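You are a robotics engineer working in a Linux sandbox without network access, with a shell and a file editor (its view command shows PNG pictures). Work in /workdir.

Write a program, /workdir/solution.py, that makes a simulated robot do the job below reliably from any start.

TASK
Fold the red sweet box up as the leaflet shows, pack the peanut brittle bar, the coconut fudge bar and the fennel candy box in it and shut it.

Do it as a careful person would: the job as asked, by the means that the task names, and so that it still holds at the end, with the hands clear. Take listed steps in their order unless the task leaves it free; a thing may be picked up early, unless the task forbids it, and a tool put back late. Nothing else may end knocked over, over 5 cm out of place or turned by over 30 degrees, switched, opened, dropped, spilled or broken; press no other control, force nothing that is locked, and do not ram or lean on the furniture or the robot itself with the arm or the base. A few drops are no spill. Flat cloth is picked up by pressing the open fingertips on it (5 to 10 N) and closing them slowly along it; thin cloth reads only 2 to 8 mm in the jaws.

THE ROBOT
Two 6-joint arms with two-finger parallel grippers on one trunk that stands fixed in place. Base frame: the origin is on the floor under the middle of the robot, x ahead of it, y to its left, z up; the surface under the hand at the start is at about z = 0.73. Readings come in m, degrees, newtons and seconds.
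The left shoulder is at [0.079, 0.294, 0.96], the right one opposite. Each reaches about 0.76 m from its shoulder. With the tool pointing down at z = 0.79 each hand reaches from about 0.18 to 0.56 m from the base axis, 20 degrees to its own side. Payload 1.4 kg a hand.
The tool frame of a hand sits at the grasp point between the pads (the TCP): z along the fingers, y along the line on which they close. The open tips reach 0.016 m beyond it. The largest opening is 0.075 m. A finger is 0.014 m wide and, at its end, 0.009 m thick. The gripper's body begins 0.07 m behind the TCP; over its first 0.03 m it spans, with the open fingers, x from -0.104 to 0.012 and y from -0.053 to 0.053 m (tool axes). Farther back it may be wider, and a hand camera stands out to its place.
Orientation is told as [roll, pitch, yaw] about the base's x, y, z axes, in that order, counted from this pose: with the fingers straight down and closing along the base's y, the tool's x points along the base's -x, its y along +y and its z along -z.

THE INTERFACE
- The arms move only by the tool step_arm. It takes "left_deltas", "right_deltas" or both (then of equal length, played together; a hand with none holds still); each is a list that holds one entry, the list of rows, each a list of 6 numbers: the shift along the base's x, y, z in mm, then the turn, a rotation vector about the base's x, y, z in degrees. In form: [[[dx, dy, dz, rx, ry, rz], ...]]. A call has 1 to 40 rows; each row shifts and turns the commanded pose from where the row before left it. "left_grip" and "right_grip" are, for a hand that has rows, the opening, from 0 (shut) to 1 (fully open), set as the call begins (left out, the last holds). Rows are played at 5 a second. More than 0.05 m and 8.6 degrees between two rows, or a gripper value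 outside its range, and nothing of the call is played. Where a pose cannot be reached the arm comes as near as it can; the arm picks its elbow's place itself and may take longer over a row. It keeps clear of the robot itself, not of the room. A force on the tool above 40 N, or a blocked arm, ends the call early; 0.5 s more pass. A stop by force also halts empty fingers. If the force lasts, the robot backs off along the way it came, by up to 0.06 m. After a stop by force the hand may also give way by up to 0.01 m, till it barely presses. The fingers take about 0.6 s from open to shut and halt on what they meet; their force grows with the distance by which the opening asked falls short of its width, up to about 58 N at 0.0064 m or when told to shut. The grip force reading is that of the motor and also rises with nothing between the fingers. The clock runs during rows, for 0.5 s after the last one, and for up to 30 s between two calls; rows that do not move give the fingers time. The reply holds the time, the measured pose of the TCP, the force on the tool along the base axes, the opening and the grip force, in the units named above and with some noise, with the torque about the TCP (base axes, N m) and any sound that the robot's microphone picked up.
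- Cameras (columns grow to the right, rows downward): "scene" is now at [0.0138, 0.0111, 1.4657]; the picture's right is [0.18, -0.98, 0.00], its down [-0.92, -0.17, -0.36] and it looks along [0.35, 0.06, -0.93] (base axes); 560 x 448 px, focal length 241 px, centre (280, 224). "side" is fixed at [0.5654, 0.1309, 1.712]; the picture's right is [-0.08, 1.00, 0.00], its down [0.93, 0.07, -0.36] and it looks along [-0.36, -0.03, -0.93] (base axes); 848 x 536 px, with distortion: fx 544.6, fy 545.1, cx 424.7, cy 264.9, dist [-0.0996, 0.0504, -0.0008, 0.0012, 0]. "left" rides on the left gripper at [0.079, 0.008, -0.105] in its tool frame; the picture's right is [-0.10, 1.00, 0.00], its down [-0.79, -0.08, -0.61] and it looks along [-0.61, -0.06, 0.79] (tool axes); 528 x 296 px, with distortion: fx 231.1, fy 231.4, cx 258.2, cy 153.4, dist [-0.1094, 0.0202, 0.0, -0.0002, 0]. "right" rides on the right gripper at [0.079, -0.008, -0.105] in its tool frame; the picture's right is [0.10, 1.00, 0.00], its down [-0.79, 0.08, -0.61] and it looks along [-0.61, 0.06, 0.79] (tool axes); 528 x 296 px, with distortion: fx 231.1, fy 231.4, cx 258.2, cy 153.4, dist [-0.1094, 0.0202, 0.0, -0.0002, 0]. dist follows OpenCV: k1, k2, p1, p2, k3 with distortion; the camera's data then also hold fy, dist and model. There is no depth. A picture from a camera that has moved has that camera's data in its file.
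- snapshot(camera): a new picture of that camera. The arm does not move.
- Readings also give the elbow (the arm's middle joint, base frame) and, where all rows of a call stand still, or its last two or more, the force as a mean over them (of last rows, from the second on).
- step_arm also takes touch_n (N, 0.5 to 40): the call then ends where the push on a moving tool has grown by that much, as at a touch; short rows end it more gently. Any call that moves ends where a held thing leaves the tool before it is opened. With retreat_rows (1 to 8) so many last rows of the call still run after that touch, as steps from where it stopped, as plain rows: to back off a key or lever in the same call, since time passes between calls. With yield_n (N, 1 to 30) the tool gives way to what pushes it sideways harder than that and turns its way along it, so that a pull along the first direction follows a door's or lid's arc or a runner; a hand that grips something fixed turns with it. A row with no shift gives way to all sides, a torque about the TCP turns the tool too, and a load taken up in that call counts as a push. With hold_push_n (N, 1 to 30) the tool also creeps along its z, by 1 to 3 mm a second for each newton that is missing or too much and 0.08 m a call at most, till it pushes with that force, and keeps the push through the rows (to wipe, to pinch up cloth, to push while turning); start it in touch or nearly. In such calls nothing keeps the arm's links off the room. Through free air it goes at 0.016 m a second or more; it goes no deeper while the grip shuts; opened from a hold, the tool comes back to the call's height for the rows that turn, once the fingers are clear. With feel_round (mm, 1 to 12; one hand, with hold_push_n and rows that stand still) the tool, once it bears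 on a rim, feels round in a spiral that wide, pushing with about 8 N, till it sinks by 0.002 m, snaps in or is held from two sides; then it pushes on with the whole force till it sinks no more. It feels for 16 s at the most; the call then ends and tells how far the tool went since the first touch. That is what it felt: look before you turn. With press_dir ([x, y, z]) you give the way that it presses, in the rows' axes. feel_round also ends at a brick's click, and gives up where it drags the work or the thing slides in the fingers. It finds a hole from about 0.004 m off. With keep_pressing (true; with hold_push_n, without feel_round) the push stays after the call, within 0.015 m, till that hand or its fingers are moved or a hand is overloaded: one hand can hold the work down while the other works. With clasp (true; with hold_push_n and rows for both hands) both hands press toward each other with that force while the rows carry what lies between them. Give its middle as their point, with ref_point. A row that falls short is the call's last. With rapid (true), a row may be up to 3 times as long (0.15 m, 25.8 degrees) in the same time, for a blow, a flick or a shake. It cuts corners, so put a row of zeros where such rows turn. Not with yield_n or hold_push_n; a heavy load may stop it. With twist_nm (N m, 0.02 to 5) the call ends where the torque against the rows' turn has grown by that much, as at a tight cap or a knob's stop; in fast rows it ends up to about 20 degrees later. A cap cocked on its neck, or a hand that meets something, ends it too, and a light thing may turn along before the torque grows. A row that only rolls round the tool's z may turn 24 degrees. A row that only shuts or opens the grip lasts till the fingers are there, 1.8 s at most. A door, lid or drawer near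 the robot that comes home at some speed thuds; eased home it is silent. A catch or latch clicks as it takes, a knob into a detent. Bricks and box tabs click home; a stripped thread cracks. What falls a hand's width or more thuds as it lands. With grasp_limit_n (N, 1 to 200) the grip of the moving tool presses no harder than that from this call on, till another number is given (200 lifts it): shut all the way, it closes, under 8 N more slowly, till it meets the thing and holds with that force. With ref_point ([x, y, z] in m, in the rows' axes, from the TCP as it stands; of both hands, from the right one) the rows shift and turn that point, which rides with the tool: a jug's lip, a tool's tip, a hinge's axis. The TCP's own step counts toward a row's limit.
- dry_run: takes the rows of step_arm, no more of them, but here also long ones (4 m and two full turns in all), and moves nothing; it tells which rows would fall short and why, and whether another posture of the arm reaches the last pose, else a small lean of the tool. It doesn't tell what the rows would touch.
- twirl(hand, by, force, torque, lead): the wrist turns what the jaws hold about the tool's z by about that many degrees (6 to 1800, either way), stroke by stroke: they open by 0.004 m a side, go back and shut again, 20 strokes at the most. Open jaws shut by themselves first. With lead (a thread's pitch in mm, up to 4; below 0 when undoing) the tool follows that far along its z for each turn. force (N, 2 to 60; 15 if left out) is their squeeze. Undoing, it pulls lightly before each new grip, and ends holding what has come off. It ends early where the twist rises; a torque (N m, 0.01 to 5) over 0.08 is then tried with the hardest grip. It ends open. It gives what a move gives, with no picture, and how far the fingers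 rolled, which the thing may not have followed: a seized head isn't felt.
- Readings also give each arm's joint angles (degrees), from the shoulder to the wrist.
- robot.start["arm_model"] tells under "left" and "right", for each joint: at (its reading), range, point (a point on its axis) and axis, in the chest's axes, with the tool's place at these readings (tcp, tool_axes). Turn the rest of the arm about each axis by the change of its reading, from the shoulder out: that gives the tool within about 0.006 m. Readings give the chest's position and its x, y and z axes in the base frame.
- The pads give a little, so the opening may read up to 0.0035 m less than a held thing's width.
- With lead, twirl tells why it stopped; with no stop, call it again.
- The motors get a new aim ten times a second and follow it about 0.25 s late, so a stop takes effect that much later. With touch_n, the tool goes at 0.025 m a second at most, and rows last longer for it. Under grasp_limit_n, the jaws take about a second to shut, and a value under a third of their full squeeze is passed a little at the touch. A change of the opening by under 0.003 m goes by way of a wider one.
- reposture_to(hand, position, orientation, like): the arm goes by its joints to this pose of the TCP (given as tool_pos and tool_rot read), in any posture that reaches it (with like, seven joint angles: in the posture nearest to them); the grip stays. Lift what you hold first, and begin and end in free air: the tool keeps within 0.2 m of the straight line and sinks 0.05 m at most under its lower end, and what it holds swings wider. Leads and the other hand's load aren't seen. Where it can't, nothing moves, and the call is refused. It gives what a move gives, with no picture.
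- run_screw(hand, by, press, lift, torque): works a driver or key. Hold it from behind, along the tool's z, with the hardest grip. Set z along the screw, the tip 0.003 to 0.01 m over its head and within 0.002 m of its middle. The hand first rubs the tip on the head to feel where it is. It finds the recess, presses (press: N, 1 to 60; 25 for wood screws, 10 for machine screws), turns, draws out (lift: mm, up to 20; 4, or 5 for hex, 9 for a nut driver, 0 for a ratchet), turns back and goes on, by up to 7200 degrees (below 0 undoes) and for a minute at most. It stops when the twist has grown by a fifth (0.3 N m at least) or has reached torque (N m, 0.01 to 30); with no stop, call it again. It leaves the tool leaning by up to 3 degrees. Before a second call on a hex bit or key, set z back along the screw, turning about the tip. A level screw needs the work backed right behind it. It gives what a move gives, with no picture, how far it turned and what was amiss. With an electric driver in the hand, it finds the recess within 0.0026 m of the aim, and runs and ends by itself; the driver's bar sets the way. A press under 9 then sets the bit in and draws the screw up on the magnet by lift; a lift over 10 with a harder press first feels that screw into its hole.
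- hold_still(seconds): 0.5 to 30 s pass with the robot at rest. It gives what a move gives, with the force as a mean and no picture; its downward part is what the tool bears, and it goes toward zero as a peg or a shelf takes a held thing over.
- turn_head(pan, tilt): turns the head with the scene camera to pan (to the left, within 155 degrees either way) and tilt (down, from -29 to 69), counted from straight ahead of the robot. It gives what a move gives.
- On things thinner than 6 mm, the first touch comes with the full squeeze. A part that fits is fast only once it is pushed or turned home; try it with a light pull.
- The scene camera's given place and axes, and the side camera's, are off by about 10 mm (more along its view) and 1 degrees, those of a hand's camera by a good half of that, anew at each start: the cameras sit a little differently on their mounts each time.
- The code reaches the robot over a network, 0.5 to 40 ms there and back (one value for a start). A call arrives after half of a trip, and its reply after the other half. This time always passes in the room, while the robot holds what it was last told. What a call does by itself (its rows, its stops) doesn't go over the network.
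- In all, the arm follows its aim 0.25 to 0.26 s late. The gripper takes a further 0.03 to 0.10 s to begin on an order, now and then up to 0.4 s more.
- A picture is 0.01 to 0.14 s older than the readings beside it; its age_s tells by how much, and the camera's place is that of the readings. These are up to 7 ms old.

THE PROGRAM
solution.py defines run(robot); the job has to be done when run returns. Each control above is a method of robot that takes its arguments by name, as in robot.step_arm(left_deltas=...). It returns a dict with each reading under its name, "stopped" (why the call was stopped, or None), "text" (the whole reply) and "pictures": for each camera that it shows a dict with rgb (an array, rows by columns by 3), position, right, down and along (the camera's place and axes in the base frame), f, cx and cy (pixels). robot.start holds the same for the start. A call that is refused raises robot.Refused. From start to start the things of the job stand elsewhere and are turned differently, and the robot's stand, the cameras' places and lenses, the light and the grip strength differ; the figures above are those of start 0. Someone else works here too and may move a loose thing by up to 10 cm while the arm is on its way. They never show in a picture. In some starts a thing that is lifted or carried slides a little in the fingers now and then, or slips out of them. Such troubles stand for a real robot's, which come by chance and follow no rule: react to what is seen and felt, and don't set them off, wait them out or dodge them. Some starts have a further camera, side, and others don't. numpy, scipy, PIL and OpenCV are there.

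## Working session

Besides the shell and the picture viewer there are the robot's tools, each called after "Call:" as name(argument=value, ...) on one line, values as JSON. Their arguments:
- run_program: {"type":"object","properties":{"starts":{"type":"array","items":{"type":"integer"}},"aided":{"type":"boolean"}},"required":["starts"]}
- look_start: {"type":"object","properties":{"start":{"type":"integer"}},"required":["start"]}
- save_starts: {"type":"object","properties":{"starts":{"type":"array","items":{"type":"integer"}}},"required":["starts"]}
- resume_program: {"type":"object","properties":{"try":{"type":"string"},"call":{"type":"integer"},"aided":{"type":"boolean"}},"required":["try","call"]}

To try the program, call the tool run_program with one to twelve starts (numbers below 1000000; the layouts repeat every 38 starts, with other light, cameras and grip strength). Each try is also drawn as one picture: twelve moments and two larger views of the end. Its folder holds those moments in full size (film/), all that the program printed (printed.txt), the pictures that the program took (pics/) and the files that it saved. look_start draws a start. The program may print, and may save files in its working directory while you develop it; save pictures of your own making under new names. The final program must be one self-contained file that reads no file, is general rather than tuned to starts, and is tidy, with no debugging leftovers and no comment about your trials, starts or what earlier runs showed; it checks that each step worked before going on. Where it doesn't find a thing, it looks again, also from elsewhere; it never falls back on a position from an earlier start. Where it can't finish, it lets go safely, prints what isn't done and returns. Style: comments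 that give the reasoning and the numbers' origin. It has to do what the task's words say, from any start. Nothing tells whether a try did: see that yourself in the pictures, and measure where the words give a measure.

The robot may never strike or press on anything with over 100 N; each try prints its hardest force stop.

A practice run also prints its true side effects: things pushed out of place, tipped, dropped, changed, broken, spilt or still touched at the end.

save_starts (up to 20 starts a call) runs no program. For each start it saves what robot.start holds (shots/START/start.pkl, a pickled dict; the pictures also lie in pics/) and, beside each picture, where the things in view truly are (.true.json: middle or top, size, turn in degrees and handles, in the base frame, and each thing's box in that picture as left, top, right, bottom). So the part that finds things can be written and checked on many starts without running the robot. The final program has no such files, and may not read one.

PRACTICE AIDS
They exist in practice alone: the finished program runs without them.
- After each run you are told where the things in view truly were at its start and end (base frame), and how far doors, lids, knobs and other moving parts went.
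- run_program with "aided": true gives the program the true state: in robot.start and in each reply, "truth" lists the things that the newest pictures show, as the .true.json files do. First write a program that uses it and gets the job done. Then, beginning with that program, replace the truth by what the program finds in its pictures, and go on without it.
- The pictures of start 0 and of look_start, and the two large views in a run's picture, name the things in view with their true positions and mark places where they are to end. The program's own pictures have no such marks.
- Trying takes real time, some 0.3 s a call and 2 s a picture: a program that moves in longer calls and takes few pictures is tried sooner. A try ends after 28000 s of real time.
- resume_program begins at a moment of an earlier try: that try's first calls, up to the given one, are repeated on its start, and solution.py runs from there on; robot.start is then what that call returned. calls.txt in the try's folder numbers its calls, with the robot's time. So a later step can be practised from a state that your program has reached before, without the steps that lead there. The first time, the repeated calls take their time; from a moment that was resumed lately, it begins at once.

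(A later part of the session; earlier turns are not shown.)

```bash
cd /workdir; cat src/40* src/50*
```

```text
# ---------------------------------------------------------------------------------------------------- the hands

TIP = np.array([0, 0, 16.])         # middle of the fingertips, in the tool frame
DOWN = frame(-Y, -X, -Z)            # in the box frame: fingers down, closing along x, the camera toward the front
FLIP = np.diag([1., -1, 1, 1])      # keeps a mirrored tool frame right-handed
OPEN = 75


def finger_points(spacing, length):
    """Points on the finger at +y when the jaws are shut: a blunt tip, and a gusset that grows toward the tool's -x."""
    zs, backs, thicknesses = np.transpose([(-55, -65, 19), (-40, -52, 19), (-26, -41, 13), (-13, -30, 9),
                                           (0, -19, 9), (8, -11, 9), (16, -5, 9)])
    return np.array([(x, y, z) for z in np.arange(16, -length, -spacing)
                     for back in [np.interp(z, zs, backs)] for x in np.linspace(back, 6, 2 + int((6 - back) / spacing / 2))
                     for y in (0, np.interp(z, zs, thicknesses))])


def block(low, high, spacing):
    """Points on the surface of a cuboid."""
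    axes = [np.linspace(a, b, 2 + int((b - a) / spacing)) for a, b in zip(low, high)]
    points = vector(*np.meshgrid(*axes)).reshape(-1, 3)
    return points[((points == low) | (points == high)).any(1)]


FINGER = finger_points(9, 70)
BODY = block((-104, -53, -100), (12, 53, -70), 22)
WRIST = block((-80, -36, -190), (-10, 36, -125), 40)
CAMERA = put(shift(vector(79, 0, -105)) @ ry(-37.6), block((-21, -21, -25), (21, 21, 0), 30))
BALLS = np.array([(-45, 0, -85, 58), (-45, 0, -125, 52), (-44, 0, -166, 52), (75, 0, -115, 28),
                  (0, 0, 5, 12), (-25, 0, -40, 35)], float)         # the hand in rough: centres and radii


def hand_parts(width):
    finger = FINGER + Y * width / 2
    return [finger, finger * (1, -1, 1), BODY, WRIST, CAMERA]


def tilted(lean, pitch, yaw=0):
    """Tool axes in the box frame: its body leans toward +x and pitches to the front; at yaw 90 the camera is at +x."""
    return ry(lean) @ rx(pitch) @ rz(yaw) @ DOWN


def at(place, turn, point=TIP):
    """The pose with these axes that has a point of the tool at the place."""
    return shift(np.asarray(place, float)) @ turn @ shift(-np.asarray(point, float))


def moved(pose, offset):
    return shift(np.asarray(offset, float)) @ pose


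def backed(pose, distance):
    return pose @ shift(-distance * Z)


def ramp(a, b, count):
    """Evenly spaced values after a, up to b."""
    return np.linspace(a, b, count + 1)[1:]


class Hand(Arm):
    """go and travel take world poses; move and approach take poses in the box frame, mirrored for the left hand."""

    def __init__(self, job, side):
        super().__init__(side, job.robot.start)
        self.job, self.mirror = job, np.diag([side, 1., 1, 1])
        self.flip = EYE if side == RIGHT else FLIP
        self.mount = inv(self.reported) @ camera_pose(job.robot.start['pictures'][self.name])
        self.load = np.zeros((0, 3))                # points of a sweet in the jaws
        self.holding = False                        # whether it holds the box for the other hand

    @property
    def other(self):
        return self.job.hands[-self.side]

    @property
    def angles(self):
        """The box's fold angles as this hand sees them: its own side is the right one."""
        swap = {on_side(name, a): on_side(name, a * self.side) for name in SIDE_PANELS for a in (RIGHT, LEFT)}
        return {name: self.job.angles[swap.get(name, name)] for name in NAMES}

    def expect(self, *outcomes):
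        self.job.expect(*[{on_side(name, self.side): angle for name, angle in outcome.items()} for outcome in outcomes])

    def world(self, poses, box=None):
        return (self.job.box if box is None else box) @ self.mirror @ poses @ self.flip

    def local(self, poses):
        return self.mirror @ inv(self.job.box) @ poses @ self.flip

    def here(self):
        return self.local(self.pose())

    def there(self):
        return self.local(self.aim)

    def go(self, *poses, grip=None, squeeze=200, force=None, point=TIP, step=30, turn=7, wait=0):
        """Move in straight lines through the poses, by at most step mm and turn degrees a row.

        force is what the given point of the tool presses with at the end; a plain number presses down.
        """
        way, last = [], self.aim
        for pose in np.concatenate([np.reshape(part, (-1, 4, 4)) for part in poses or [last]]):
            change = difference(pose, last)
            way += list(between(last, pose, ramp(0, 1, 1 + int(max(norm(change[:3]) / step, norm(change[3:]) / turn)))))
            last = pose
        if force is None:
            force, point = self.force, self.point
        force = -force * Z if np.isscalar(force) else force
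        way += [last] * (int(norm(force - self.force) / 4) - len(way))      # a quicker rise trips the force stop
        extras = {} if grip is None else {self.name + '_grip': min(grip / OPEN, 1), 'grasp_limit_n': squeeze}
        rows = np.vstack([self.rows(np.array(way), force, np.asarray(point, float)), np.zeros((wait, 6))])
        for first in range(0, len(rows), 40):
            reply = self.job.call('step_arm', **{self.name + '_deltas': [rows[first:first + 40].tolist()]}, **extras)
            if any('out of reach' in key for key in reply):
                self.reset()
                raise Trouble(f'the {self.name} hand fell short')
            if reply['stopped']:
                # Card that slides off a fingertip stops a call too. That is harmless, but both arms go slack.
                holder = self.other.aim, self.other.force, self.other.point
                self.reset()
                self.other.reset()
                if 'left the tool' not in reply['stopped']:
                    raise Trouble(reply['stopped'])
                if self.other.holding:
                    self.other.go(holder[0], force=holder[1], point=holder[2])
                nearest = norm(difference(np.array(way), self.aim) * (1, 1, 1, 3, 3, 3)).argmin()
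                return self.go(way[nearest:], grip=grip, squeeze=squeeze, force=force, point=point, step=step, wait=wait)
        return reply

    def move(self, *poses, force=None, point=TIP, **options):
        if force is not None and not np.isscalar(force):
            force = (self.job.box @ self.mirror)[:3, :3] @ force
        return self.go(*map(self.world, poses), force=force, point=put(self.flip, np.asarray(point, float)), **options)

    def insist(self, point, direction, most=8):
        """Push harder along a direction of the box frame until the point has got to its aim. Returns the push."""
        way = (self.job.box @ self.mirror)[:3, :3] @ direction
        point = put(self.flip, np.asarray(point, float))
        for _ in range(3):
            short = (put(self.aim, point) - put(self.pose(), point)) @ way
            softness = 1000 * DEG * SOFTNESS @ self.torques(self.joints, way, point) ** 2       # mm for each N
            force = self.force + way * short / softness
            if abs(short) < 2.5 or norm(force) > most:
                break
            self.go(force=force, point=point)
        return self.force @ way

    # ---- keeping clear

    def links(self, joints):
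        """Points along the arm's middle line, from the elbow to the wrist."""
        pose, _, points = self.forward(joints)
        nodes = np.stack([points[..., 2, :], points[..., 3, :], put(pose, BALLS[2, :3])], -2)
        return np.array([np.interp((0, .25, .5, .75, 1, 1.5, 2), range(3), row) for row in np.eye(3)]).T @ nodes

    def points(self, poses, width):
        return put(poses, np.vstack([*hand_parts(width), self.load]))

    def bulk(self):
        """The hand and the forearm where they are now, as convex sets of points."""
        links, cube = self.links(self.joints), block((-45,) * 3, (45,) * 3, 99)
        return ([put(self.pose(), part) for part in hand_parts(self.width)]
                + [np.vstack([a + cube, b + cube]) for a, b in zip(links, links[1:])])

    def elbow_room(self, poses):
        """Distance of the hand from the room's things and from where the robot refuses to go, as dry runs map it."""
        centres, radii = put(poses, BALLS[:, :3]), BALLS[:, 3]
        beyond = np.maximum((-1000, -420, 95) - centres, centres - (165, 420, 170))
        beam = norm(np.maximum(beyond, 0)) + np.minimum(beyond.max(-1), 0)
        shoulder = norm(centres - (*self.pivots[0, :2], 220)) - 60
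        mast = norm(centres[..., :2]) - 15
        return (np.min([beam, shoulder, mast, self.job.room.clearance(centres)], 0) - radii).min(-1)

    def ease(self, poses):
        """How comfortably the hand has each pose: degrees to a joint's limit, or half the mm to an obstacle."""
        return np.minimum(self.margin(self.inverse(poses)), self.elbow_room(poses) / 2)

    def clearances(self, joints, width):
        """Distances from the table, the card, the other hand, the room and the other arm, and what is wanted of each."""
        poses = self.true(joints)[0]
        points = self.points(poses, width)
        other = self.other
        hand = cKDTree(other.points(other.pose(), other.width)).query(points, distance_upper_bound=60)[0]
        # The robot itself stops an arm whose middle line comes within 160 mm of the other's.
        arm = cKDTree(other.links(other.joints)).query(self.links(joints))[0] - 160
        found = vector(points[..., 2].min(-1), self.job.card_distance(points).min(-1), np.minimum(hand.min(-1), 60),
                       self.elbow_room(poses), arm.min(-1))
        return found, np.array([45, 22, 30, 15, 12])

    def travel(self, pose, grip=None):
        """Go to a pose through free air, by the joints; where the direct way is not clear, round by sampled points."""
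        goal, miss = self.solve(pose)
        if miss > 10:
            raise Blocked(f'the {self.name} arm cannot reach')
        width, ends = self.width if grip is None else grip, np.array([self.planned, goal])
        at_ends, wanted = self.clearances(ends, width)
        best, options = (-np.inf, None), [ends]
        for attempt in range(12):
            for nodes in options:
                counts = 1 + (np.abs(np.diff(nodes, axis=0)).max(-1) / 4).astype(int)
                path = np.vstack([ramp(a, b, count) for a, b, count in zip(nodes, nodes[1:], counts)])
                tips = put(self.forward(np.vstack([ends[0], path]))[0], TIP)
                gone = np.cumsum(norm(np.diff(tips, axis=0)))[:, None]
                # Near its ends a way may be as tight as they are.
                needed = np.minimum(wanted, np.minimum(at_ends[0] + .25 * gone, at_ends[1] + .25 * (gone[-1] - gone)))
                score = min((self.clearances(path, width)[0] - needed).min(), -2) - len(path) / 50
                best = max(best, (score, path), key=lambda option: option[0])
            if best[0] > -4 - attempt / 2:
                if self.permitted(best[1]):
                    self.go(self.true(best[1])[0], grip=grip, force=0, step=50, turn=8.5)
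                    if np.abs(self.joints - self.commanded).max() > 4:
                        raise Trouble(f'the {self.name} arm did not arrive')
                    return
                best = -np.inf, None
            options = [np.vstack([ends[0], *self.detours(pose, 40 + 15 * attempt), goal]) for _ in range(10)]
        raise Blocked(f'the {self.name} hand finds no clear way')

    def permitted(self, path):
        """Whether the robot lets the arm pass through these joint angles."""
        commands = np.concatenate([[self.command], self.forward(path[::-1][::1 + len(path) // 40][::-1])[0]])
        rows = difference(commands[1:], commands[:-1])
        return 'fall short' not in self.job.call('dry_run', **{self.name + '_deltas': [rows.tolist()]})['text']

    def detours(self, pose, size):
        """One or two random sets of joint angles above the ends of a way."""
        rng, ends = self.job.rng, (self.aim, pose)
        if rng.random() < .4:
            ends = [self.true((self.planned + self.inverse(pose)) / 2)[0]]
        for end in ends:
            via = moved(backed(end, rng.uniform(0, size)), rng.normal(0, size / 3, 3) + Z * rng.uniform(0, size))
            yield np.clip(self.inverse(via), np.maximum(self.low + 3, (-180, -90, 25, -90, 0, -120)), self.high - 3)

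    def retreat(self):
        """Let go of whatever the fingers touch, and draw them back."""
        self.holding, self.load = False, np.zeros((0, 3))
        self.job.fresh &= not 5 < self.job.angles['back'] < 45      # the box may rock back
        self.go(force=0)
        self.go(grip=max(self.width + 10, 26), wait=3)
        for back, up in ((50, 15), (25, 40), (0, 50)):
            pose = moved(backed(self.aim, back), up * Z)
            if self.ease(pose) > min(self.ease(self.aim), 2):
                return self.go(pose, step=15)

    def approach(self, pose, grip=None):
        self.travel(self.world(pose), grip)

    def upright(self, places, tilt=0, yaw=0):
        """World poses with the fingertips at the places, the camera toward the shoulder and the fingers tilted outward."""
        away = places - self.pivots[0]
        return at(places, rz(atan2(away[..., 1], away[..., 0])) @ ry(180 - tilt) @ rz(yaw))

    def park(self):
        """Get out of the other hand's way."""
        poses = self.upright(vector(*np.meshgrid([290, 250, 330], -self.side * np.array([340, 300, 260]), 215)).reshape(-1, 3))
        found, wanted = self.clearances(self.inverse(poses), OPEN)
        pose = poses[np.minimum((found - wanted).min(1), 0).argmax()]
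        if norm(put(self.aim, TIP) - put(pose, TIP)) > 20:
            self.travel(pose)

    def clear_way(self):
        if not self.other.holding:
            self.other.park()

    # ---- looking

    def snap(self):
        view = View(self, self.job.call('snapshot', camera=self.name)['pictures'][self.name])
        self.blind = view.border | shadow(self.mount, *hand_parts(OPEN)[:3])
        return view

    def snap_from(self, pose):
        """A list with the view from there, or an empty one if the hand cannot get there."""
        try:
            self.travel(pose, OPEN)
        except Blocked:
            return []
        return [self.snap()]

    def lookouts(self, points, near, far):
        """Random poses with the camera aimed at the points, their joint angles, and the share of the points in view."""
        rng, count = self.job.rng, 4000
        turns = rz(rng.uniform(0, 360, count)) @ ry(180 - 60 * np.sqrt(rng.random(count))) @ rz(rng.uniform(0, 360, count))
        # The aim lies above the picture's middle, clear of the fingers.
        aims = self.mount @ rx(rng.uniform(0, 22, count)) @ shift(np.outer(rng.uniform(near, far, count), Z))
        poses = shift((points.min(0) + points.max(0)) / 2 - (turns @ aims)[:, :3, 3]) @ turns
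        poses = poses[self.ease(poses) > 8][:300]
        joints = self.inverse(poses)
        found, wanted = self.clearances(joints, OPEN)
< truncated lines 290-417 >
...inside, outside = (blend(dark, project(hand.mount, points + gap * across + trials[:, None])) for gap in (-.7, .7))
    state = np.r_[trials[np.sqrt(np.maximum(inside - outside, 0)).sum(1).argmax()], 0, 0, 0]
    for reach in (4, 3, 2.5):
        mount = inv(nudge(state)) @ hand.mount
        offset, fall = find_edges(dark, mount, points, across, reach, 1)
        pixel, good = norm(points - mount[:3, 3]) / FOCAL, fall > .6
        effects = twist_effects(points, across, 0) / pixel[:, None]
        state += robust_step(effects[good], offset[good], .6, .5, state, np.array([6, 6, 6, .45, .45, .45]))[0]
    return inv(nudge(state)) @ hand.mount


# ---------------------------------------------------------------------------------------------------- seeing the box

EDGE_POINTS, EDGE_NORMALS, EDGE_PANELS = edge_samples(6)
# A cut edge shows the card's pale core, so it can be seen against other panels as well.
EDGE_IS_CUT = np.min([SHEET.read(outside, EDGE_POINTS + 2 * EDGE_NORMALS) for outside in OUTSIDE], 0) > 0


def card_hits(eye, targets, poses):
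    """For each panel and ray: where the ray meets it (0 at the eye, 1 at the ray's target), or infinity."""
    start, flat = put(inv(poses), eye)[:, None], put(inv(poses), targets)
    along = (CARD / 2 - start[..., 2]) / ((flat - start)[..., 2] + 1e-9)
    spots = start + along[..., None] * (flat - start)
    inside = np.array([SHEET.read(outside, spot) < 0 for outside, spot in zip(OUTSIDE, spots)])
    return np.where(inside & (along > 0), along, np.inf)


def visible_edges(camera, poses):
    """Points of the edges that a picture should show, the way out across each, their panels, and whether card lies behind."""
    own, eye = poses[EDGE_PANELS], camera[:3, 3]
    points = dot(own[:, :3, :3], EDGE_POINTS[:, None]) + own[:, :3, 3]
    up, outward, sight = own[:, :3, 2], dot(own[:, :3, :3], EDGE_NORMALS[:, None]), eye - points
    points = points + up * np.sign(dot(up, sight))[:, None] * CARD / 2
    across, distance = facing(np.cross(up, outward), sight, outward), norm(sight)
    pixel = distance[:, None] / FOCAL
    within = card_hits(eye, points - 1.5 * pixel * across, poses)
    beyond = card_hits(eye, points + (1 + 2 * pixel) * across, poses)
    covered = np.isfinite(within).any(0)
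    within[EDGE_PANELS, np.arange(len(points))] = np.inf
    in_front = np.minimum(within, beyond).min(0) > 1 - 5 / distance
    core_shows = EDGE_IS_CUT & (CARD * dot(outward, unit(sight)) > .8 * pixel[:, 0])
    backed_by_card = np.isfinite(beyond).any(0)
    good = covered & in_front & (~backed_by_card | core_shows | (EDGE_IS_CUT & (beyond.min(0) > 1 + 12 / distance)))
    return points[good], across[good], EDGE_PANELS[good], backed_by_card[good]


def crease_effects(poses, points, across, panels):
    """How far a degree at each crease moves the points across their edges."""
    turns = poses @ CREASES @ inv(poses)
    return dot(put(turns, points), across).T * RIDES_ON[panels] * DEG


def stray_share(views, poses):
    """The share of the box's silhouette in which the views show no red."""
    models = [shadow(view.camera, *map(put, poses, OUTLINES)) & ~view.blind for view in views]
    return sum(grown(model & ~view.card, -2).sum() for model, view in zip(models, views)) / (np.sum(models) + 1)


class Fit:
    """The box's pose and fold angles that best fit the edges in some views, near a guess with the given spreads."""

    def __init__(self, views, box, angles, box_spread, angle_spread=0, slack=(.8, .15), reaches=(10, 6, 4, 2.5, 2)):
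        count = len(NAMES)
        # The state: a nudge of the box, the changes of the angles, and a small nudge for each view's own error.
        spread = np.r_[box_spread, angle_spread + np.zeros(count), np.tile(np.repeat(slack, 3), len(views))] + 1e-4
        state, self.guess = np.zeros(len(spread)), angles
        for reach in reaches:
            self.update(box, angles, state)
            rows = [np.zeros((0, len(state) + 3))]
            for number, view in enumerate(views):
                own = slice(6 + count + 6 * number, 12 + count + 6 * number)
                poses = self.nudged(self.box, state[own]) @ frames(self.angles)
                points, across, panels, on_red = visible_edges(view.camera, poses)
                pixel = norm(points - view.camera[:3, 3]) / FOCAL
                seen = view.sees(points + 2 * pixel[:, None] * across) & view.sees(points - 2 * pixel[:, None] * across)
                if seen.any():
                    points, across, panels, pixel = points[seen], across[seen], panels[seen], pixel[seen]
                    offset, fall = find_edges(view.redness, view.camera, points, across, reach, 25)
                    inward, rise = find_edges(view.redness, view.camera, points, -across, reach, 25)
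                    rising = on_red[seen] & (fall < .2) & (rise > fall)      # a shaded panel before a lit one
                    offset, fall = np.where(rising, -inward, offset), np.where(rising, rise, fall)
                    effects = np.zeros((len(points), len(state)))
                    effects[:, :6] = effects[:, own] = twist_effects(points, across, self.box[:3, 3])
                    effects[:, 6:6 + count] = crease_effects(poses, points, across, panels)
                    good = (fall > .15) & view.sees(points + (offset * pixel)[:, None] * across)
                    rows.append(np.c_[effects, offset * pixel, pixel, good])
            rows = np.vstack(rows)
            effects, misses, pixel, good = rows[:, :-3], rows[:, -3], rows[:, -2], rows[:, -1] > 0
            # Neighbouring points err alike, so each counts as no better than a pixel and a millimetre.
            change, self.covariance = robust_step(effects[good], misses[good], pixel[good] + 1, pixel[good] * reach / 4,
                                                  state, spread)
            state += change
        self.update(box, angles, state)
        matched = good & (np.abs(misses - effects @ change) < .6 * pixel + .7)
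        self.matched, self.share = matched.sum(), matched.sum() / max(len(rows), 1)
        self.doubt = np.sqrt(np.diag(self.covariance))[:6 + count]
        telling = (effects[:, 6:6 + count] / pixel[:, None]) ** 2
        self.support = dict(zip(NAMES, matched @ telling / (telling.sum(0) + .05)))     # the same share for each crease
        self.stray = stray_share(views, self.box @ frames(self.angles))
        self.score = self.matched - (~matched).sum() / 3 - 1500 * self.stray
        self.sound = self.share > .62 and self.stray < .015 and self.matched > 50 * len(views)

    @staticmethod
    def nudged(box, step):
        return moved(nudge(np.r_[0, 0, 0, step[3:]]) @ moved(box, -box[:3, 3]), box[:3, 3] + step[:3])

    def update(self, box, angles, state):
        self.box = self.nudged(box, state[:6])
        self.angles = {name: angles.get(name, 0) + change for name, change in zip(NAMES, state[6:])}


def search_box(views, angles, place, reach, turn):
    """Rough poses, within reach and turn of a place, at which the silhouette has red inside and none outside; best first."""
    images = [cv2.GaussianBlur(np.where(view.card, 1., -1) * ~view.blind, (0, 0), 2) for view in views]

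    def scan(centre, step, count, yaws):
        offsets = step * vector(*np.mgrid[-count:count + 1, -count:count + 1], 0).reshape(-1, 3)
        for yaw in yaws:
            scores = 0
            for view, image in zip(views, images):
                points, across, _, on_red = visible_edges(view.camera, lying(*centre + Z * yaw) @ frames(angles))
                points, across = points[~on_red][::3] + offsets[:, None], across[~on_red][::3] * (2 + step / 1.5)
                scores = scores + sum(weight * look_up(image, project(view.camera, points + side * across)).sum(1)
                                      for side, weight in ((-1, 1), (1, -.7)))
            yield scores.max(), *(centre + offsets[scores.argmax()] + Z * yaw)

    rough = np.array(list(scan(place, 14, int(reach / 14), np.arange(-turn, turn + 1, 8))))
    peaks = rough[(rough[:, 0] >= np.roll(rough[:, 0], 1)) & (rough[:, 0] >= np.roll(rough[:, 0], -1))]
    fine = [max(scan(peak[1:], 3.5, 5, np.arange(-8, 9, 2))) for peak in peaks[np.argsort(-peaks[:, 0])[:4]]]
    return [lying(*place) for _, *place in sorted(fine, reverse=True)]


# ---------------------------------------------------------------------------------------------------- table and sweets

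FLOOR = Grid((-100, -800), (1000, 800), 4)
# Size and hue of the sweets, the longest first. Hue is the direction of the colour defined below.
SWEETS = {'peanut brittle bar': ((105, 42, 16), -52), 'coconut fudge bar': ((90, 44, 17), 22),
          'fennel candy box': ((70, 46, 18), -135)}


def colours(view, blur=3):
    """log(red / green) and log(blue / green): less the table's, that is free of shadows and colour casts."""
    logs = np.log(cv2.blur(view.rgb.astype(np.float32), (blur, blur)) + 2)
    return logs[..., [0, 2]] - logs[..., 1:2]


def wrapper(name, view, tint, in_box):
    """The pixels that have the colour of a sweet's wrapper. Blur makes a colour paler, but keeps its hue."""
    colour = colours(view) - tint - (.1 * in_box, 0)        # the light in the box is redder
    hue = wrap(atan2(colour[..., 1], colour[..., 0]) - SWEETS[name][1])
    card = colour[..., 0] > .65 if in_box else grown(view.card, 3)
    return (np.abs(hue) < 32 - 4 * in_box) & (norm(colour) > .2) & ~card & ~view.blind


def on_floor(views, images, height=0):
    """The mean of the images over the views that see each cell of the table."""
    total, count = 0, 1e-3
    for view, image in zip(views, images):
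        pixels = project(view.camera, FLOOR.points + Z * height)
        seen = ~look_up(view.blind, pixels) & (norm(FLOOR.points - view.camera[:3, 3]) < 700)
        total, count = total + seen * look_up(image, pixels), count + seen
    return total / count


def peaks_of(values, blur, count):
    """Places of the highest hills in a map of the table."""
    values = cv2.GaussianBlur(values, (0, 0), blur / FLOOR.cell)
    tops = (values == cv2.dilate(values, disc(5))) & (values > .3 * values.max())
    return FLOOR.points[tops][np.argsort(-values[tops])[:count]]


def footprint(name, margin=0):
    length, width, _ = SWEETS[name][0]
    return vector([-1, 1, 1, -1], [-1, -1, 1, 1], 0) * (length / 2 + margin, width / 2 + margin, 0)


def solid(name):
    return np.vstack([footprint(name), footprint(name) + Z * SWEETS[name][0][2]])


def sweet_distance(name, pose, points):
    size = np.array(SWEETS[name][0])
    return norm(np.maximum(np.abs(put(inv(pose), points) - Z * size / 2) - size / 2, 0))


def hulls(mask):
    """Convex hulls of a mask's patches: once with small gaps closed, once with gaps as wide as a label."""
    for patches in (grown(grown(mask, 3), -3), grown(grown(grown(grown(mask, -1), 1), 15), -15)):
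        for outline in cv2.findContours(patches.astype(np.uint8), cv2.RETR_EXTERNAL, cv2.CHAIN_APPROX_SIMPLE)[0]:
            yield cv2.convexHull(outline)[:, 0]


def find_sweet(name, views, tints, base=0):
    """Where a sweet may lie, base mm over the table: pairs of a doubt in mm and a pose, the best first.

    The wrapper's colour runs round the label, so the hull of a patch of that colour is the sweet's silhouette.
    In the box, only the top face keeps its colour.
    """
    shape = solid(name)[4 if base else 0:] + base * Z
    (length, width, _), found = SWEETS[name][0], []
    ways = vector(cos(np.arange(0, 360, 10)), sin(np.arange(0, 360, 10))).T
    for view in views:
        eye = view.camera[:3, 3]
        for hull in hulls(wrapper(name, view, tints[view.side], base > 0)):
            rays = unit(np.c_[(hull - CENTRE) / FOCAL, np.ones(len(hull))]) @ view.camera[:3, :3].T
            if rays[:, 2].max() > -.3:                      # too slanting a sight
                continue
            spots = eye + rays * (shape[:, 2].mean() - eye[2]) / rays[:, 2:]
            centre, sides, yaw = cv2.minAreaRect(spots[:, :2].astype(np.float32))
            if not .6 < sides[0] * sides[1] / length / width < 3.5:
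                continue
            pixel, extents = norm(spots.mean(0) - eye) / FOCAL, (hull @ ways).max(0)

            def misses(place):
                seen = project(view.camera, put(lying(*place), shape))
                return pixel * ((seen @ ways).max(0) - extents)

            fit = min((least_squares(misses, (*centre, yaw + turn), loss='soft_l1', max_nfev=15) for turn in (0, 90)),
                      key=lambda fit: fit.cost)
            if np.abs(fit.fun).mean() < 2 + pixel:
                found.append((np.abs(fit.fun).mean() + 2 * pixel, moved(lying(*fit.x), base * Z)))
    return sorted(found, key=lambda option: option[0])


class Room:
    """Where the table is, and how far it is from there to anything that stands on it or behind it."""

    def __init__(self):
        self.free = 450 - norm(FLOOR.points)            # until it has been seen: nothing tall stands this near
        self.table = self.posts = self.free

    def survey(self, views, tints, outlines):
        """The outlines are those of the job's own things, which hide free table."""
        bare = [norm(colours(view, 5) - tints[view.side]) < .07 for view in views]
        known = FLOOR.fill(*outlines)
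        table = grown(grown((on_floor(views, bare) > .3) | grown(known, 3), 1), -3)
        pieces = cv2.connectedComponents(table.astype(np.uint8))[1]
        table = grown(pieces == np.bincount(pieces[known & table]).argmax(), 2)
        pieces = cv2.connectedComponents((~table).astype(np.uint8))[1]
        table |= np.bincount(pieces.ravel())[pieces] < 45           # specks under 3 cm across
        # The near edge is the longest straight piece of the rim by the robot. On this side of it there is nothing to hit.
        rim, normals = FLOOR.points[table & ~grown(table, -1) & ~grown(known, 5)], put(rz(np.arange(-70, 71)), X)
        steps = np.arange(100, 420, 2)
        votes = (np.abs((normals @ rim.T)[:, None] - steps[:, None]) < 6).sum(-1)
        turn, step = np.unravel_index(votes.argmax(), votes.shape)
        beyond = FLOOR.points @ normals[turn] - steps[step]
        robot = (np.abs(FLOOR.points) < (200, 460, 1)).all(-1)
        things = ~table & ~robot & ((beyond > 20) | (norm(FLOOR.points) > 590))
        self.table = -FLOOR.distance(table & (beyond > 0))
        self.free = FLOOR.distance(things)
        self.posts = FLOOR.distance(things & ~grown(grown(things, -10), 16))

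    def clearance(self, points):
        """Wide things are leaflets, which lean back. Slim ones stand upright, and count as 150 mm tall."""
        height = points[..., 2]
        shrink = 1 - .4 * height / np.maximum(norm(points[..., :2]), 200)
        return np.minimum(FLOOR.read(self.free, points * shrink[..., None]),
                          np.hypot(FLOOR.read(self.posts, points), np.maximum(height - 150, 0)))
```

```bash
cd /workdir; tail -n 5 src/40*; sed -n 1,128p src/50*
```

```text
        poses = poses[self.ease(poses) > 8][:300]
        joints = self.inverse(poses)
        found, wanted = self.clearances(joints, OPEN)
        poses, joints = (values[(found > wanted + 5).all(1)] for values in (poses, joints))
        return poses, joints, 1 - look_up(self.blind, project(EYE, put(inv(poses @ self.mount), points))).mean(-1)
# ---------------------------------------------------------------------------------------------------- pictures

# Only the hand cameras are used: they are the ones that can be tied to the fingertips.
FOCAL, CENTRE, SIZE = 232, np.array([320, 184]), (640, 368)         # the pictures are redrawn without distortion


def camera_pose(picture):
    left, _, right = np.linalg.svd([picture['right'], picture['down'], picture['along']])
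    return frame(*(left @ right), 1000 * np.array(picture['position']) - TABLE * Z)


def project(camera, points):
    local = (points - camera[:3, 3]) @ camera[:3, :3]
    return FOCAL * local[..., :2] / np.maximum(local[..., 2:], 10) + CENTRE


def look_up(image, pixels):
    return image[np.clip(pixels[..., 1] + .5, 0, SIZE[1] - 1).astype(int),
                 np.clip(pixels[..., 0] + .5, 0, SIZE[0] - 1).astype(int)]


def blend(image, pixels):
    return cv2.remap(image, pixels.astype(np.float32), None, cv2.INTER_LINEAR, borderMode=cv2.BORDER_REPLICATE)


def disc(radius):
    return cv2.getStructuringElement(cv2.MORPH_ELLIPSE, (2 * radius + 1, 2 * radius + 1))


def grown(mask, radius):
    return (cv2.dilate if radius > 0 else cv2.erode)(mask.astype(np.uint8), disc(abs(radius))) > 0


def shadow(camera, *parts):
    """The pixels that convex sets of points cover."""
    mask = np.zeros(SIZE[::-1], np.uint8)
    for points in parts:
        points = points[(points - camera[:3, 3]) @ camera[:3, 2] > 10]
        if len(points) > 2:
            cv2.fillConvexPoly(mask, cv2.convexHull(np.rint(8 * project(camera, points)).astype(np.int32)), 1, shift=3)
    return mask > 0


class View:
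    """A picture from a hand, with the state of the arms when it was taken."""

    def __init__(self, hand, picture):
        self.side, self.joints, self.lag, self.width = hand.side, hand.joints, hand.joints - hand.commanded, hand.width
        lens = np.array([[picture['f'], 0, picture['cx'] - .5], [0, picture['fy'], picture['cy'] - .5], [0, 0, 1]])
        ideal = np.array([[FOCAL, 0, CENTRE[0]], [0, FOCAL, CENTRE[1]], [0, 0, 1.]])
        source = cv2.initUndistortRectifyMap(lens, np.array(picture['dist'], float), None, ideal, SIZE, cv2.CV_32FC2)[0]
        self.rgb = cv2.remap(picture['rgb'], source, None, cv2.INTER_CUBIC, borderMode=cv2.BORDER_REPLICATE)
        self.border = ((source < 2) | (source > np.array(picture['rgb'].shape[1::-1]) - 3)).any(-1)
        self.border[[0, -1]] = self.border[:, [0, -1]] = True
        self.other = hand.other.bulk()
        self.develop()
        self.settle(hand)

    def develop(self):
        red, green, _ = np.moveaxis(self.rgb.astype(np.float32), -1, 0)
        self.redness = red - 1.1 * green                    # about nought on the table, the fingers and white paper
        self.card = cv2.blur(red - 1.8 * green, (3, 3)) > 4         # the orange and pink wrappers are paler than this

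    def settle(self, hand):
        """Work out where the camera was and what the robot hid, from the hand's present calibration."""
        self.camera = hand.true(self.joints, self.lag)[0] @ hand.mount
        own = shadow(hand.mount, *hand_parts(self.width)[:3], hand.load)
        self.blind = self.border | grown(own, 3) | grown(shadow(self.camera, *self.other), 4)

    def sees(self, points):
        return ~look_up(self.blind, project(self.camera, points))


def find_edges(image, camera, points, across, reach, floor):
    """How far (in pixels) along each direction the image falls off most sharply, and by what share of its level."""
    steps = np.arange(-reach - 3, reach + 3.1, .5)
    pixel = norm(points - camera[:3, 3]) / FOCAL
    profile = blend(image, project(camera, points[:, None] + across[:, None] * np.outer(pixel, steps)[..., None]))
    drop, steps = profile[:, 2:-6] - profile[:, 6:-2], steps[4:-4]
    share = drop / np.maximum(profile[:, :-8], floor)
    best = (share * np.exp(-(steps / reach) ** 2 / 2)).argmax(1)
    offset = steps[best]
    for _ in range(3):              # the edge is at the middle of the fall
        weight = np.maximum(drop, 1e-3) ** 3 * np.exp(-((steps - offset[:, None]) / 1.6) ** 4)
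        offset = weight @ steps / weight.sum(1)
    return offset, share[np.arange(len(best)), best]


def robust_step(effects, misses, noise, scale, state, spread):
    """The change of a state that best explains the misses, with Cauchy weights and a prior of nought; its covariance."""
    effects, change = effects * spread, np.zeros(len(state))
    for _ in range(5):
        weights = 1 / noise ** 2 / (1 + ((misses - effects @ change) / scale) ** 2)
        normal = effects.T @ (effects * weights[:, None]) + np.eye(len(state))
        change = np.linalg.solve(normal, effects.T @ (weights * misses) - state / spread)
    return change * spread, inv(normal) * np.outer(spread, spread)


def facing(along, sight, outward):
    """Unit vectors square to an edge and to the line of sight, on the outward side."""
    across = unit(np.cross(along, sight))
    return across * np.where(dot(across, outward) < 0, -1, 1)[:, None]


def twist_effects(points, across, centre):
    """How far a shift (mm) and a turn about the centre (degrees) move the points across their edges."""
    return np.hstack([across, np.cross(points - centre, across) * DEG])


def fit_mount(hand, views):
    """The camera's place in the tool frame, from the outlines of the open fingers. Its given place is 5 mm off."""
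    outer = [(4.2, 3.3, 15), (6.4, 6.8, -14), (6, 19.1, -42)]       # ridges of the finger at +y, from its pad's plane
    inner = [(2, .1, 15.1), (-5.2, -.3, 14), (-18.7, 0, 0), (-30.4, .8, -13), (-52.2, 2.1, -38)]
    rows = []
    for side in (1, -1):
        for ridge, outward in ((outer, side), (inner, -side)):
            ridge = (np.array(ridge) + Y * OPEN / 2) * (1, side, 1)
            for a, b in zip(ridge, ridge[1:]):
                count = int(norm(b - a) / 2.5)
                rows += [(a + (b - a) * (i + .5) / count, b - a, Y * outward) for i in range(count)]
    points, along, outward = np.swapaxes(rows, 0, 1)
    across = facing(along, hand.mount[:3, 3] - points, outward)
    dark = -cv2.GaussianBlur(np.mean([np.sqrt(view.rgb + np.float32(4)).sum(-1) for view in views], 0), (0, 0), .8)

    trials = vector(*np.mgrid[-15:16, -15:16, -18:19:3]).reshape(-1, 3) @ hand.mount[:3, :3].T
    inside, outside = (blend(dark, project(hand.mount, points + gap * across + trials[:, None])) for gap in (-.7, .7))
    state = np.r_[trials[np.sqrt(np.maximum(inside - outside, 0)).sum(1).argmax()], 0, 0, 0]
    for reach in (4, 3, 2.5):
```

```bash
cd /workdir; cat src/60*
```

```text
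# ---------------------------------------------------------------------------------------------------- knowing the scene

BOX_SPREAD = np.array([8, 8, .7, .4, .4, 4])        # how far a step may shift and turn the box unawares
WANTED = np.r_[.7, .7, 9, 9, 9, .3, np.full(len(NAMES), 1.5)]       # how well a look should tell its place and folds


class Job:
    def __init__(self, robot):
        self.robot, self.rng = robot, np.random.default_rng(1)
        self.hands = {side: Hand(self, side) for side in (RIGHT, LEFT)}
        self.room, self.tints, self.sweets = Room(), {}, {}
        self.box, self.angles = None, dict.fromkeys(NAMES, 0.)
        self.outcomes = []                  # other angles that the steps since the last look may have left
        self.fresh = False                  # whether nothing has been touched since the last look
        self.locked, self.packed = [], []   # sides whose tabs are in their slots; sweets that are in the box
        self.swept, self.moves = FLOOR.fill(), []       # where sweets have been in the way, and which
        self.clicks, self.done = 0, []      # how many tabs have clicked; the steps taken on the side wall in hand

    def call(self, control, **arguments):
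        try:
            reply = getattr(self.robot, control)(**arguments)
        except self.robot.Refused as refusal:
            raise Trouble(f'{control} was refused: {refusal}')
        if control not in ('snapshot', 'dry_run'):
            self.clicks += reply.get('heard', '').count('click')
            for hand in self.hands.values():
                hand.read(reply)
        return reply

    def wait(self, seconds):
        self.call('hold_still', seconds=seconds)

    def free_hands(self):
        return [hand for hand in self.hands.values() if not hand.holding]

    def let_go(self):
        for hand in self.hands.values():
            if hand.holding:
                hand.retreat()

    def recover(self):
        """Get both hands clear after a trouble. Near each other the arms cut rows short unsaid, so they start afresh."""
        self.fresh = False
        for hand in sorted(self.hands.values(), key=lambda hand: hand.holding):
            for _ in range(2):
                try:
                    if hand.holding or hand.force.any() or (hand.clearances(hand.joints[None], hand.width)[0] < 20).any():
                        hand.retreat()
                    pose = hand.reported
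                    self.call('reposture_to', hand=hand.name, position=((pose[:3, 3] + TABLE * Z) / 1000).tolist(),
                              orientation=Rotation.from_matrix((pose @ ry(180))[:3, :3]).as_euler('xyz', True).tolist())
                    hand.reset()
                    break
                except Trouble as trouble:
                    print('while backing off:', trouble)

    def card_distance(self, points):
        distance = np.full(points.shape[:-1], 60.)
        if self.box is not None:
            local, extent = put(inv(self.box), points), corners(self.angles)
            near = ((local > extent.min(0) - 40) & (local < extent.max(0) + 40)).all(-1)
            distance[near] = np.minimum(card_distance(local[near], self.angles), 60)
        return distance

    def survey(self):
        """Look over the table, calibrate both arms on the flat blank, and map the free table and the sweets."""
        self.box, views = None, []
        for hand in self.hands.values():
            hand.go(grip=OPEN, wait=3)
            views.append(hand.snap())
        for hand in self.hands.values():
            for x, y, tilt in ((370, 220, 25), (290, 190, 0), (225, 300, -8), (250, 410, 12)):
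                views += hand.snap_from(hand.upright(vector(x, -hand.side * y, 225), tilt))
            own = [view for view in views if view.side == hand.side]
            hand.mount = fit_mount(hand, own)
            for view in own:
                view.settle(hand)
        self.box = self.find_blank(views)
        sightings = [sighting for view in views for sighting in self.sight_blank(view)]
        for hand in self.hands.values():
            self.calibrate(sightings)
            hand.other.park()
            for pose in self.spread_lookouts(hand, [view.joints for view, *_ in sightings if view.side == hand.side]):
                for view in hand.snap_from(pose):
                    views.append(view)
                    sightings += self.sight_blank(view)
        self.calibrate(sightings, check=True)
        for view in views:
            view.settle(self.hands[view.side])
        ring = put(self.box, SHEET.points[np.abs(np.min(OUTSIDE, 0) - 20) < 1])
        for side in self.hands:
            self.tints[side] = np.median(np.vstack([look_up(colours(view), project(view.camera, ring[view.sees(ring)]))
                                                    for view in views if view.side == side]), 0)
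        for name in SWEETS:
            found = find_sweet(name, views, self.tints)
            self.sweets[name] = found[0][1] if found else None
            if not found or found[0][0] > 8:
                self.spot(name)
        self.room.survey(views, self.tints, [put(self.box, outline) for outline in OUTLINES]
                         + [put(pose, footprint(name)) for name, pose in self.sweets.items()])
        self.fresh = True

    @staticmethod
    def fit_blank(view, guesses):
        """The flat blank as an arm sees it before calibration, when it may be 40 mm and 6 degrees off."""
        fits = [Fit([view], guess, {}, (40, 40, 25, 5, 5, 8), slack=(0, 0), reaches=(22, 16, 10, 6, 4, 2.5, 2))
                for guess in guesses]
        return [fit for fit in fits if fit.share > .75 and fit.matched > 70]

    def find_blank(self, views):
        reds = on_floor(views, [view.card for view in views])
        for peak in peaks_of(reds, 80, 2):
            around = peak + block((-150, -150, 0), (150, 150, 1), 30)
            for view in sorted(views, key=lambda view: -view.sees(around).sum())[:4]:
                fits = self.fit_blank(view, search_box([view], {}, peak, 130, 180))
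                if fits:
                    return lying(*place_of(max(fits, key=lambda fit: fit.matched).box))
        raise Trouble('the flat blank is not to be seen')

    def sight_blank(self, view):
        """The blank's pose in the camera's frame and the weight that it deserves, if the view shows it well."""
        fits = (self.fit_blank(view, [self.box])
                or self.fit_blank(view, search_box([view], {}, place_of(self.box), 90, 16)[:1]))
        floor = np.diag(np.repeat([.6, .12], 3) ** 2)       # what the arm model leaves unexplained
        return [(view, inv(view.camera) @ fit.box, inv(np.linalg.cholesky(fit.covariance[:6, :6] + floor)))
                for fit in fits]

    def spread_lookouts(self, hand, visited):
        """Lookouts on the blank with the joints as far apart as can be, in the order of a short round."""
        poses, joints, shares = hand.lookouts(put(self.box, EDGE_POINTS[::6]), 270, 420)
        if len(poses) < 20:
            raise Trouble(f'the {hand.name} hand cannot get a look at the blank')
        chosen = []
        for _ in range(8):
            novelty = norm(joints[:, None] - np.vstack([hand.joints, *visited, *joints[chosen]])).min(1)
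            chosen.append((novelty * np.minimum(shares, .7) ** 4).argmax())
        last = hand.joints
        while chosen:
            nearest = chosen.pop(np.abs(joints[chosen] - last).max(1).argmin())
            last = joints[nearest]
            yield poses[nearest]

    def calibrate(self, sightings, check=False):
        """Find the errors of both arms, and the blank's place, that make all sightings of the blank agree."""
        groups = {side: [np.array(column) for column in zip(*[(view.joints, view.lag, seen, weight)
                                                              for view, seen, weight in sightings if view.side == side])]
                  for side in self.hands}

        def misses(state):
            for (side, hand), errors in zip(self.hands.items(), state[:36].reshape(2, 18)):
                if groups[side]:
                    joints, lags, seen, weights = groups[side]
                    blank = hand.true(joints, lags, ERROR_MEAN + ERROR_SPREAD * errors)[0] @ hand.mount @ seen
                    yield dot(weights, difference(blank, lying(*state[36:]))[:, None])

        state = least_squares(lambda state: np.r_[np.vstack([*misses(state)]).ravel(), state[:36]],
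                              np.r_[np.zeros(36), place_of(self.box)], loss='soft_l1', f_scale=2, max_nfev=20).x
        agreeing = [(norm(miss) < 6).sum() for miss in misses(state)]
        if check and (len(agreeing) < 2 or min(agreeing) < 6 or sum(agreeing) < .8 * len(sightings)):
            raise Trouble('the sightings of the blank disagree')
        self.box = lying(*state[36:])
        for hand, errors in zip(self.hands.values(), state[:36].reshape(2, 18)):
            hand.errors = ERROR_MEAN + ERROR_SPREAD * errors
            hand.aim = hand.true(hand.planned, -hand.lead)[0]

    # ---- following the box as it is folded

    def expect(self, *outcomes):
        """The angles that the coming step should leave; after them, those that it leaves when it goes wrong."""
        self.outcomes += [{name: self.angles[name] for name in outcomes[0]}, *outcomes[1:]]
        self.angles, self.fresh = self.angles | outcomes[0], False

    def in_doubt(self):
        return [name for name in NAMES if any(name in outcome for outcome in self.outcomes)]

    def spreads(self):
        """How far each crease may be from where it is thought to be."""
        spreads = dict.fromkeys(NAMES, 5) | {'base': 3 if self.angles['base'] > 3 else .3} | dict.fromkeys(self.in_doubt(), 15)
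        spreads |= {on_side(name, side): .5 for side in self.locked for name in SIDE_PANELS if name != 'wing'}
        return np.array(list(spreads.values()))

    def best_lookout(self, hand, known):
        """The lookout that tells most about what is least known, and what would then be known (an inverse covariance)."""
        poses, joints, shares = hand.lookouts(put(self.box, corners(self.angles)), 190, 340)
        effort = np.abs(joints - hand.joints).max(1) / 100
        panels, other, options = self.box @ frames(self.angles), hand.other.bulk(), []
        for i in np.argsort(effort / 4 - shares)[:30]:
            camera = poses[i] @ hand.mount
            points, across, numbers, on_red = visible_edges(camera, panels)
            effects = np.c_[twist_effects(points, across, self.box[:3, 3]), crease_effects(panels, points, across, numbers)]
            effects /= (1 + on_red + norm(points - camera[:3, 3]) / FOCAL)[:, None]
            effects = effects[~look_up(hand.blind | shadow(camera, *other), project(camera, points))]
            then = known + effects.T @ effects
            options.append((np.log1p(np.diag(inv(then)) / WANTED ** 2).sum() + effort[i], i, then))
        if not options:
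            raise Trouble(f'the {hand.name} hand cannot get a look at the box')
        _, i, known = min(options)
        return poses[i], known

    def look(self):
        """Measure the box's place and folds, from as many sides as it takes to be sure of them."""
        if self.fresh:
            return
        hand = min(self.free_hands(), key=lambda hand: norm(put(inv(self.box) @ hand.aim, TIP)))
        hand.clear_way()
        known, views, misfits = np.diag(1 / np.r_[BOX_SPREAD, self.spreads()] ** 2), [], 0
        for _ in range(10):
            if misfits % 2:                                 # an overview helps to find the box again
                views = views[-2:] + self.look_at(self.box[:3, 3] + self.rng.normal(0, 15 * misfits, 3) * (1, 1, 0), [hand], 180)
            else:
                pose, known = self.best_lookout(hand, known)
                views = views[-3:] + hand.snap_from(pose)
            if len(views) > bool(self.outcomes):
                fit = self.track(views)
                if fit.sound:
                    self.adopt(fit)
                    doubted = [6 + NAMES.index(name) for name in self.in_doubt() if 'top' not in name and 'inner' not in name]
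                    if len(views) > 2 or (fit.doubt < 2 * WANTED)[[0, 1, 5, *doubted]].all():
                        self.outcomes, self.fresh = [], True
                        return
                misfits += not fit.sound or misfits % 2
        raise Trouble('the box does not look as it should')

    def adopt(self, fit):
        self.move_box(lying(*place_of(fit.box)))
        self.angles = fit.angles | {'base': max(fit.angles['base'], 0)}

    def move_box(self, box):
        for name in self.packed:
            self.sweets[name] = box @ inv(self.box) @ self.sweets[name]
        self.box = box

    def track(self, views):
        """The best fit among the expected state, the likely mishaps, other places, and other angles of single creases."""
        for view in views:
            view.blind |= grown(shadow(view.camera, *[put(pose, solid(name)) for name, pose in self.sweets.items()]), 3)
        guesses = [self.angles] + [self.angles | outcome for outcome in self.outcomes]
        if 5 < self.angles['back'] < 95 and len(self.free_hands()) == 2 and not self.locked:
            guesses += [self.angles | {'base': angle, 'back': angle} for angle in min(self.angles['back'], 75) + np.array([0, 7])]
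        if self.angles['base'] > 3:
            guesses.append(self.angles | {'base': 0})

        spreads = self.spreads()

        def fit(box, angles):
            return Fit(views, box, angles, BOX_SPREAD, spreads + 5 * RIDES_ON[0] * (angles['base'] > 3))

        def merit(fit):
            return fit.score - 2 * sum(np.log1p(((fit.angles[name] - self.angles[name]) / spread) ** 2)
                                       for name, spread in zip(NAMES, spreads) if spread > 1)

        fits = [fit(self.box, guess) for guess in guesses]
        if not any(fit.sound and fit.share > .72 for fit in fits):
            for guess in guesses:
                fits += [fit(box, guess) for box in search_box(views, guess, place_of(self.box), 150, 40)[:2]]
                fits += [fit(self.box, guess | {'back': guess['back'] + more}) for more in (-14, -7, 7, 14) if guess['back'] > 8]
        best = max(fits, key=merit)
        for number, name in enumerate(NAMES):
            if spreads[number] > 1 and name != 'base' and 'top' not in name and best.support[name] < .65:
                # The panels that ride on this crease may have been bent to make up for it, so they start afresh.
                start = best.angles | {other: best.guess[other] for other in np.array(NAMES)[RIDES_ON[:, number]]}
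                step = 6 if name in ('back', 'lid') else 15
                angles = start[name] + step * np.arange(-3, 4) if spreads[number] < 15 else np.arange(-20, 125, step)
                if spreads[number] > 5 or best.doubt[6 + number] < 4 or name in ('back', 'lid'):
                    fits = [fit(lying(*place_of(best.box)), start | {name: angle}) for angle in angles]
                    best = max([best] + [fit for fit in fits if fit.support[name] > .6 and fit.matched > best.matched + 4],
                               key=merit)
        # What the pictures do not bear out stays as it was thought to be.
        best.angles |= {name: best.guess[name] for name in NAMES if best.support[name] < .4}
        return best

    # ---- finding the sweets

    def look_at(self, place, hands, size=70):
        """A picture of a place on the table, and of what lies within the size of it, from well above."""
        options = []
        for hand in hands:
            poses, joints, shares = hand.lookouts(place + block((-size, -size, 0), (size, size, 1), 50), 130 + size, 270 + size)
            sights = unit((poses @ hand.mount)[:, :3, 3] - place)
            options += zip(shares + sights[:, 2] - np.abs(joints - hand.joints).max(1) / 400, [hand] * len(poses), poses)
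        if not options:
            return []
        _, hand, pose = max(options, key=lambda option: option[0])
        hand.clear_way()
        return hand.snap_from(pose)

    def stack_height(self):
        return max([CARD] + [self.sweets[name][2, 3] + SWEETS[name][0][2] for name in self.packed])

    def spot(self, name):
        """Find a sweet: where it was last seen, else in the box, else all over the table. Any find is looked at closely."""
        places = [self.box[:3, 3], *vector([350, 480, 330, 500, 330, 350, 480], [280, 130, 80, -80, 450, -280, 330], 0)]
        if self.sweets[name] is not None:
            places.insert(0, self.sweets[name][:3, 3])
        for _ in range(12):
            if places:
                place = places.pop(0)
                views = self.look_at(place, self.free_hands())
                found = [option for option in find_sweet(name, views, self.tints, self.stack_height())
                         if (np.abs(put(inv(self.box), option[1][:3, 3])[:2]) < (90, 59)).all()]
                found = found or find_sweet(name, views, self.tints)
                if found and found[0][0] < 6.5 and norm(found[0][1][:3, 3] - place) < 110:
                    self.sweets[name] = found[0][1]
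                    return
                places[:0] = [pose[:3, 3] for _, pose in found[:1]]
        raise Trouble(f'the {name} is not to be seen')
```

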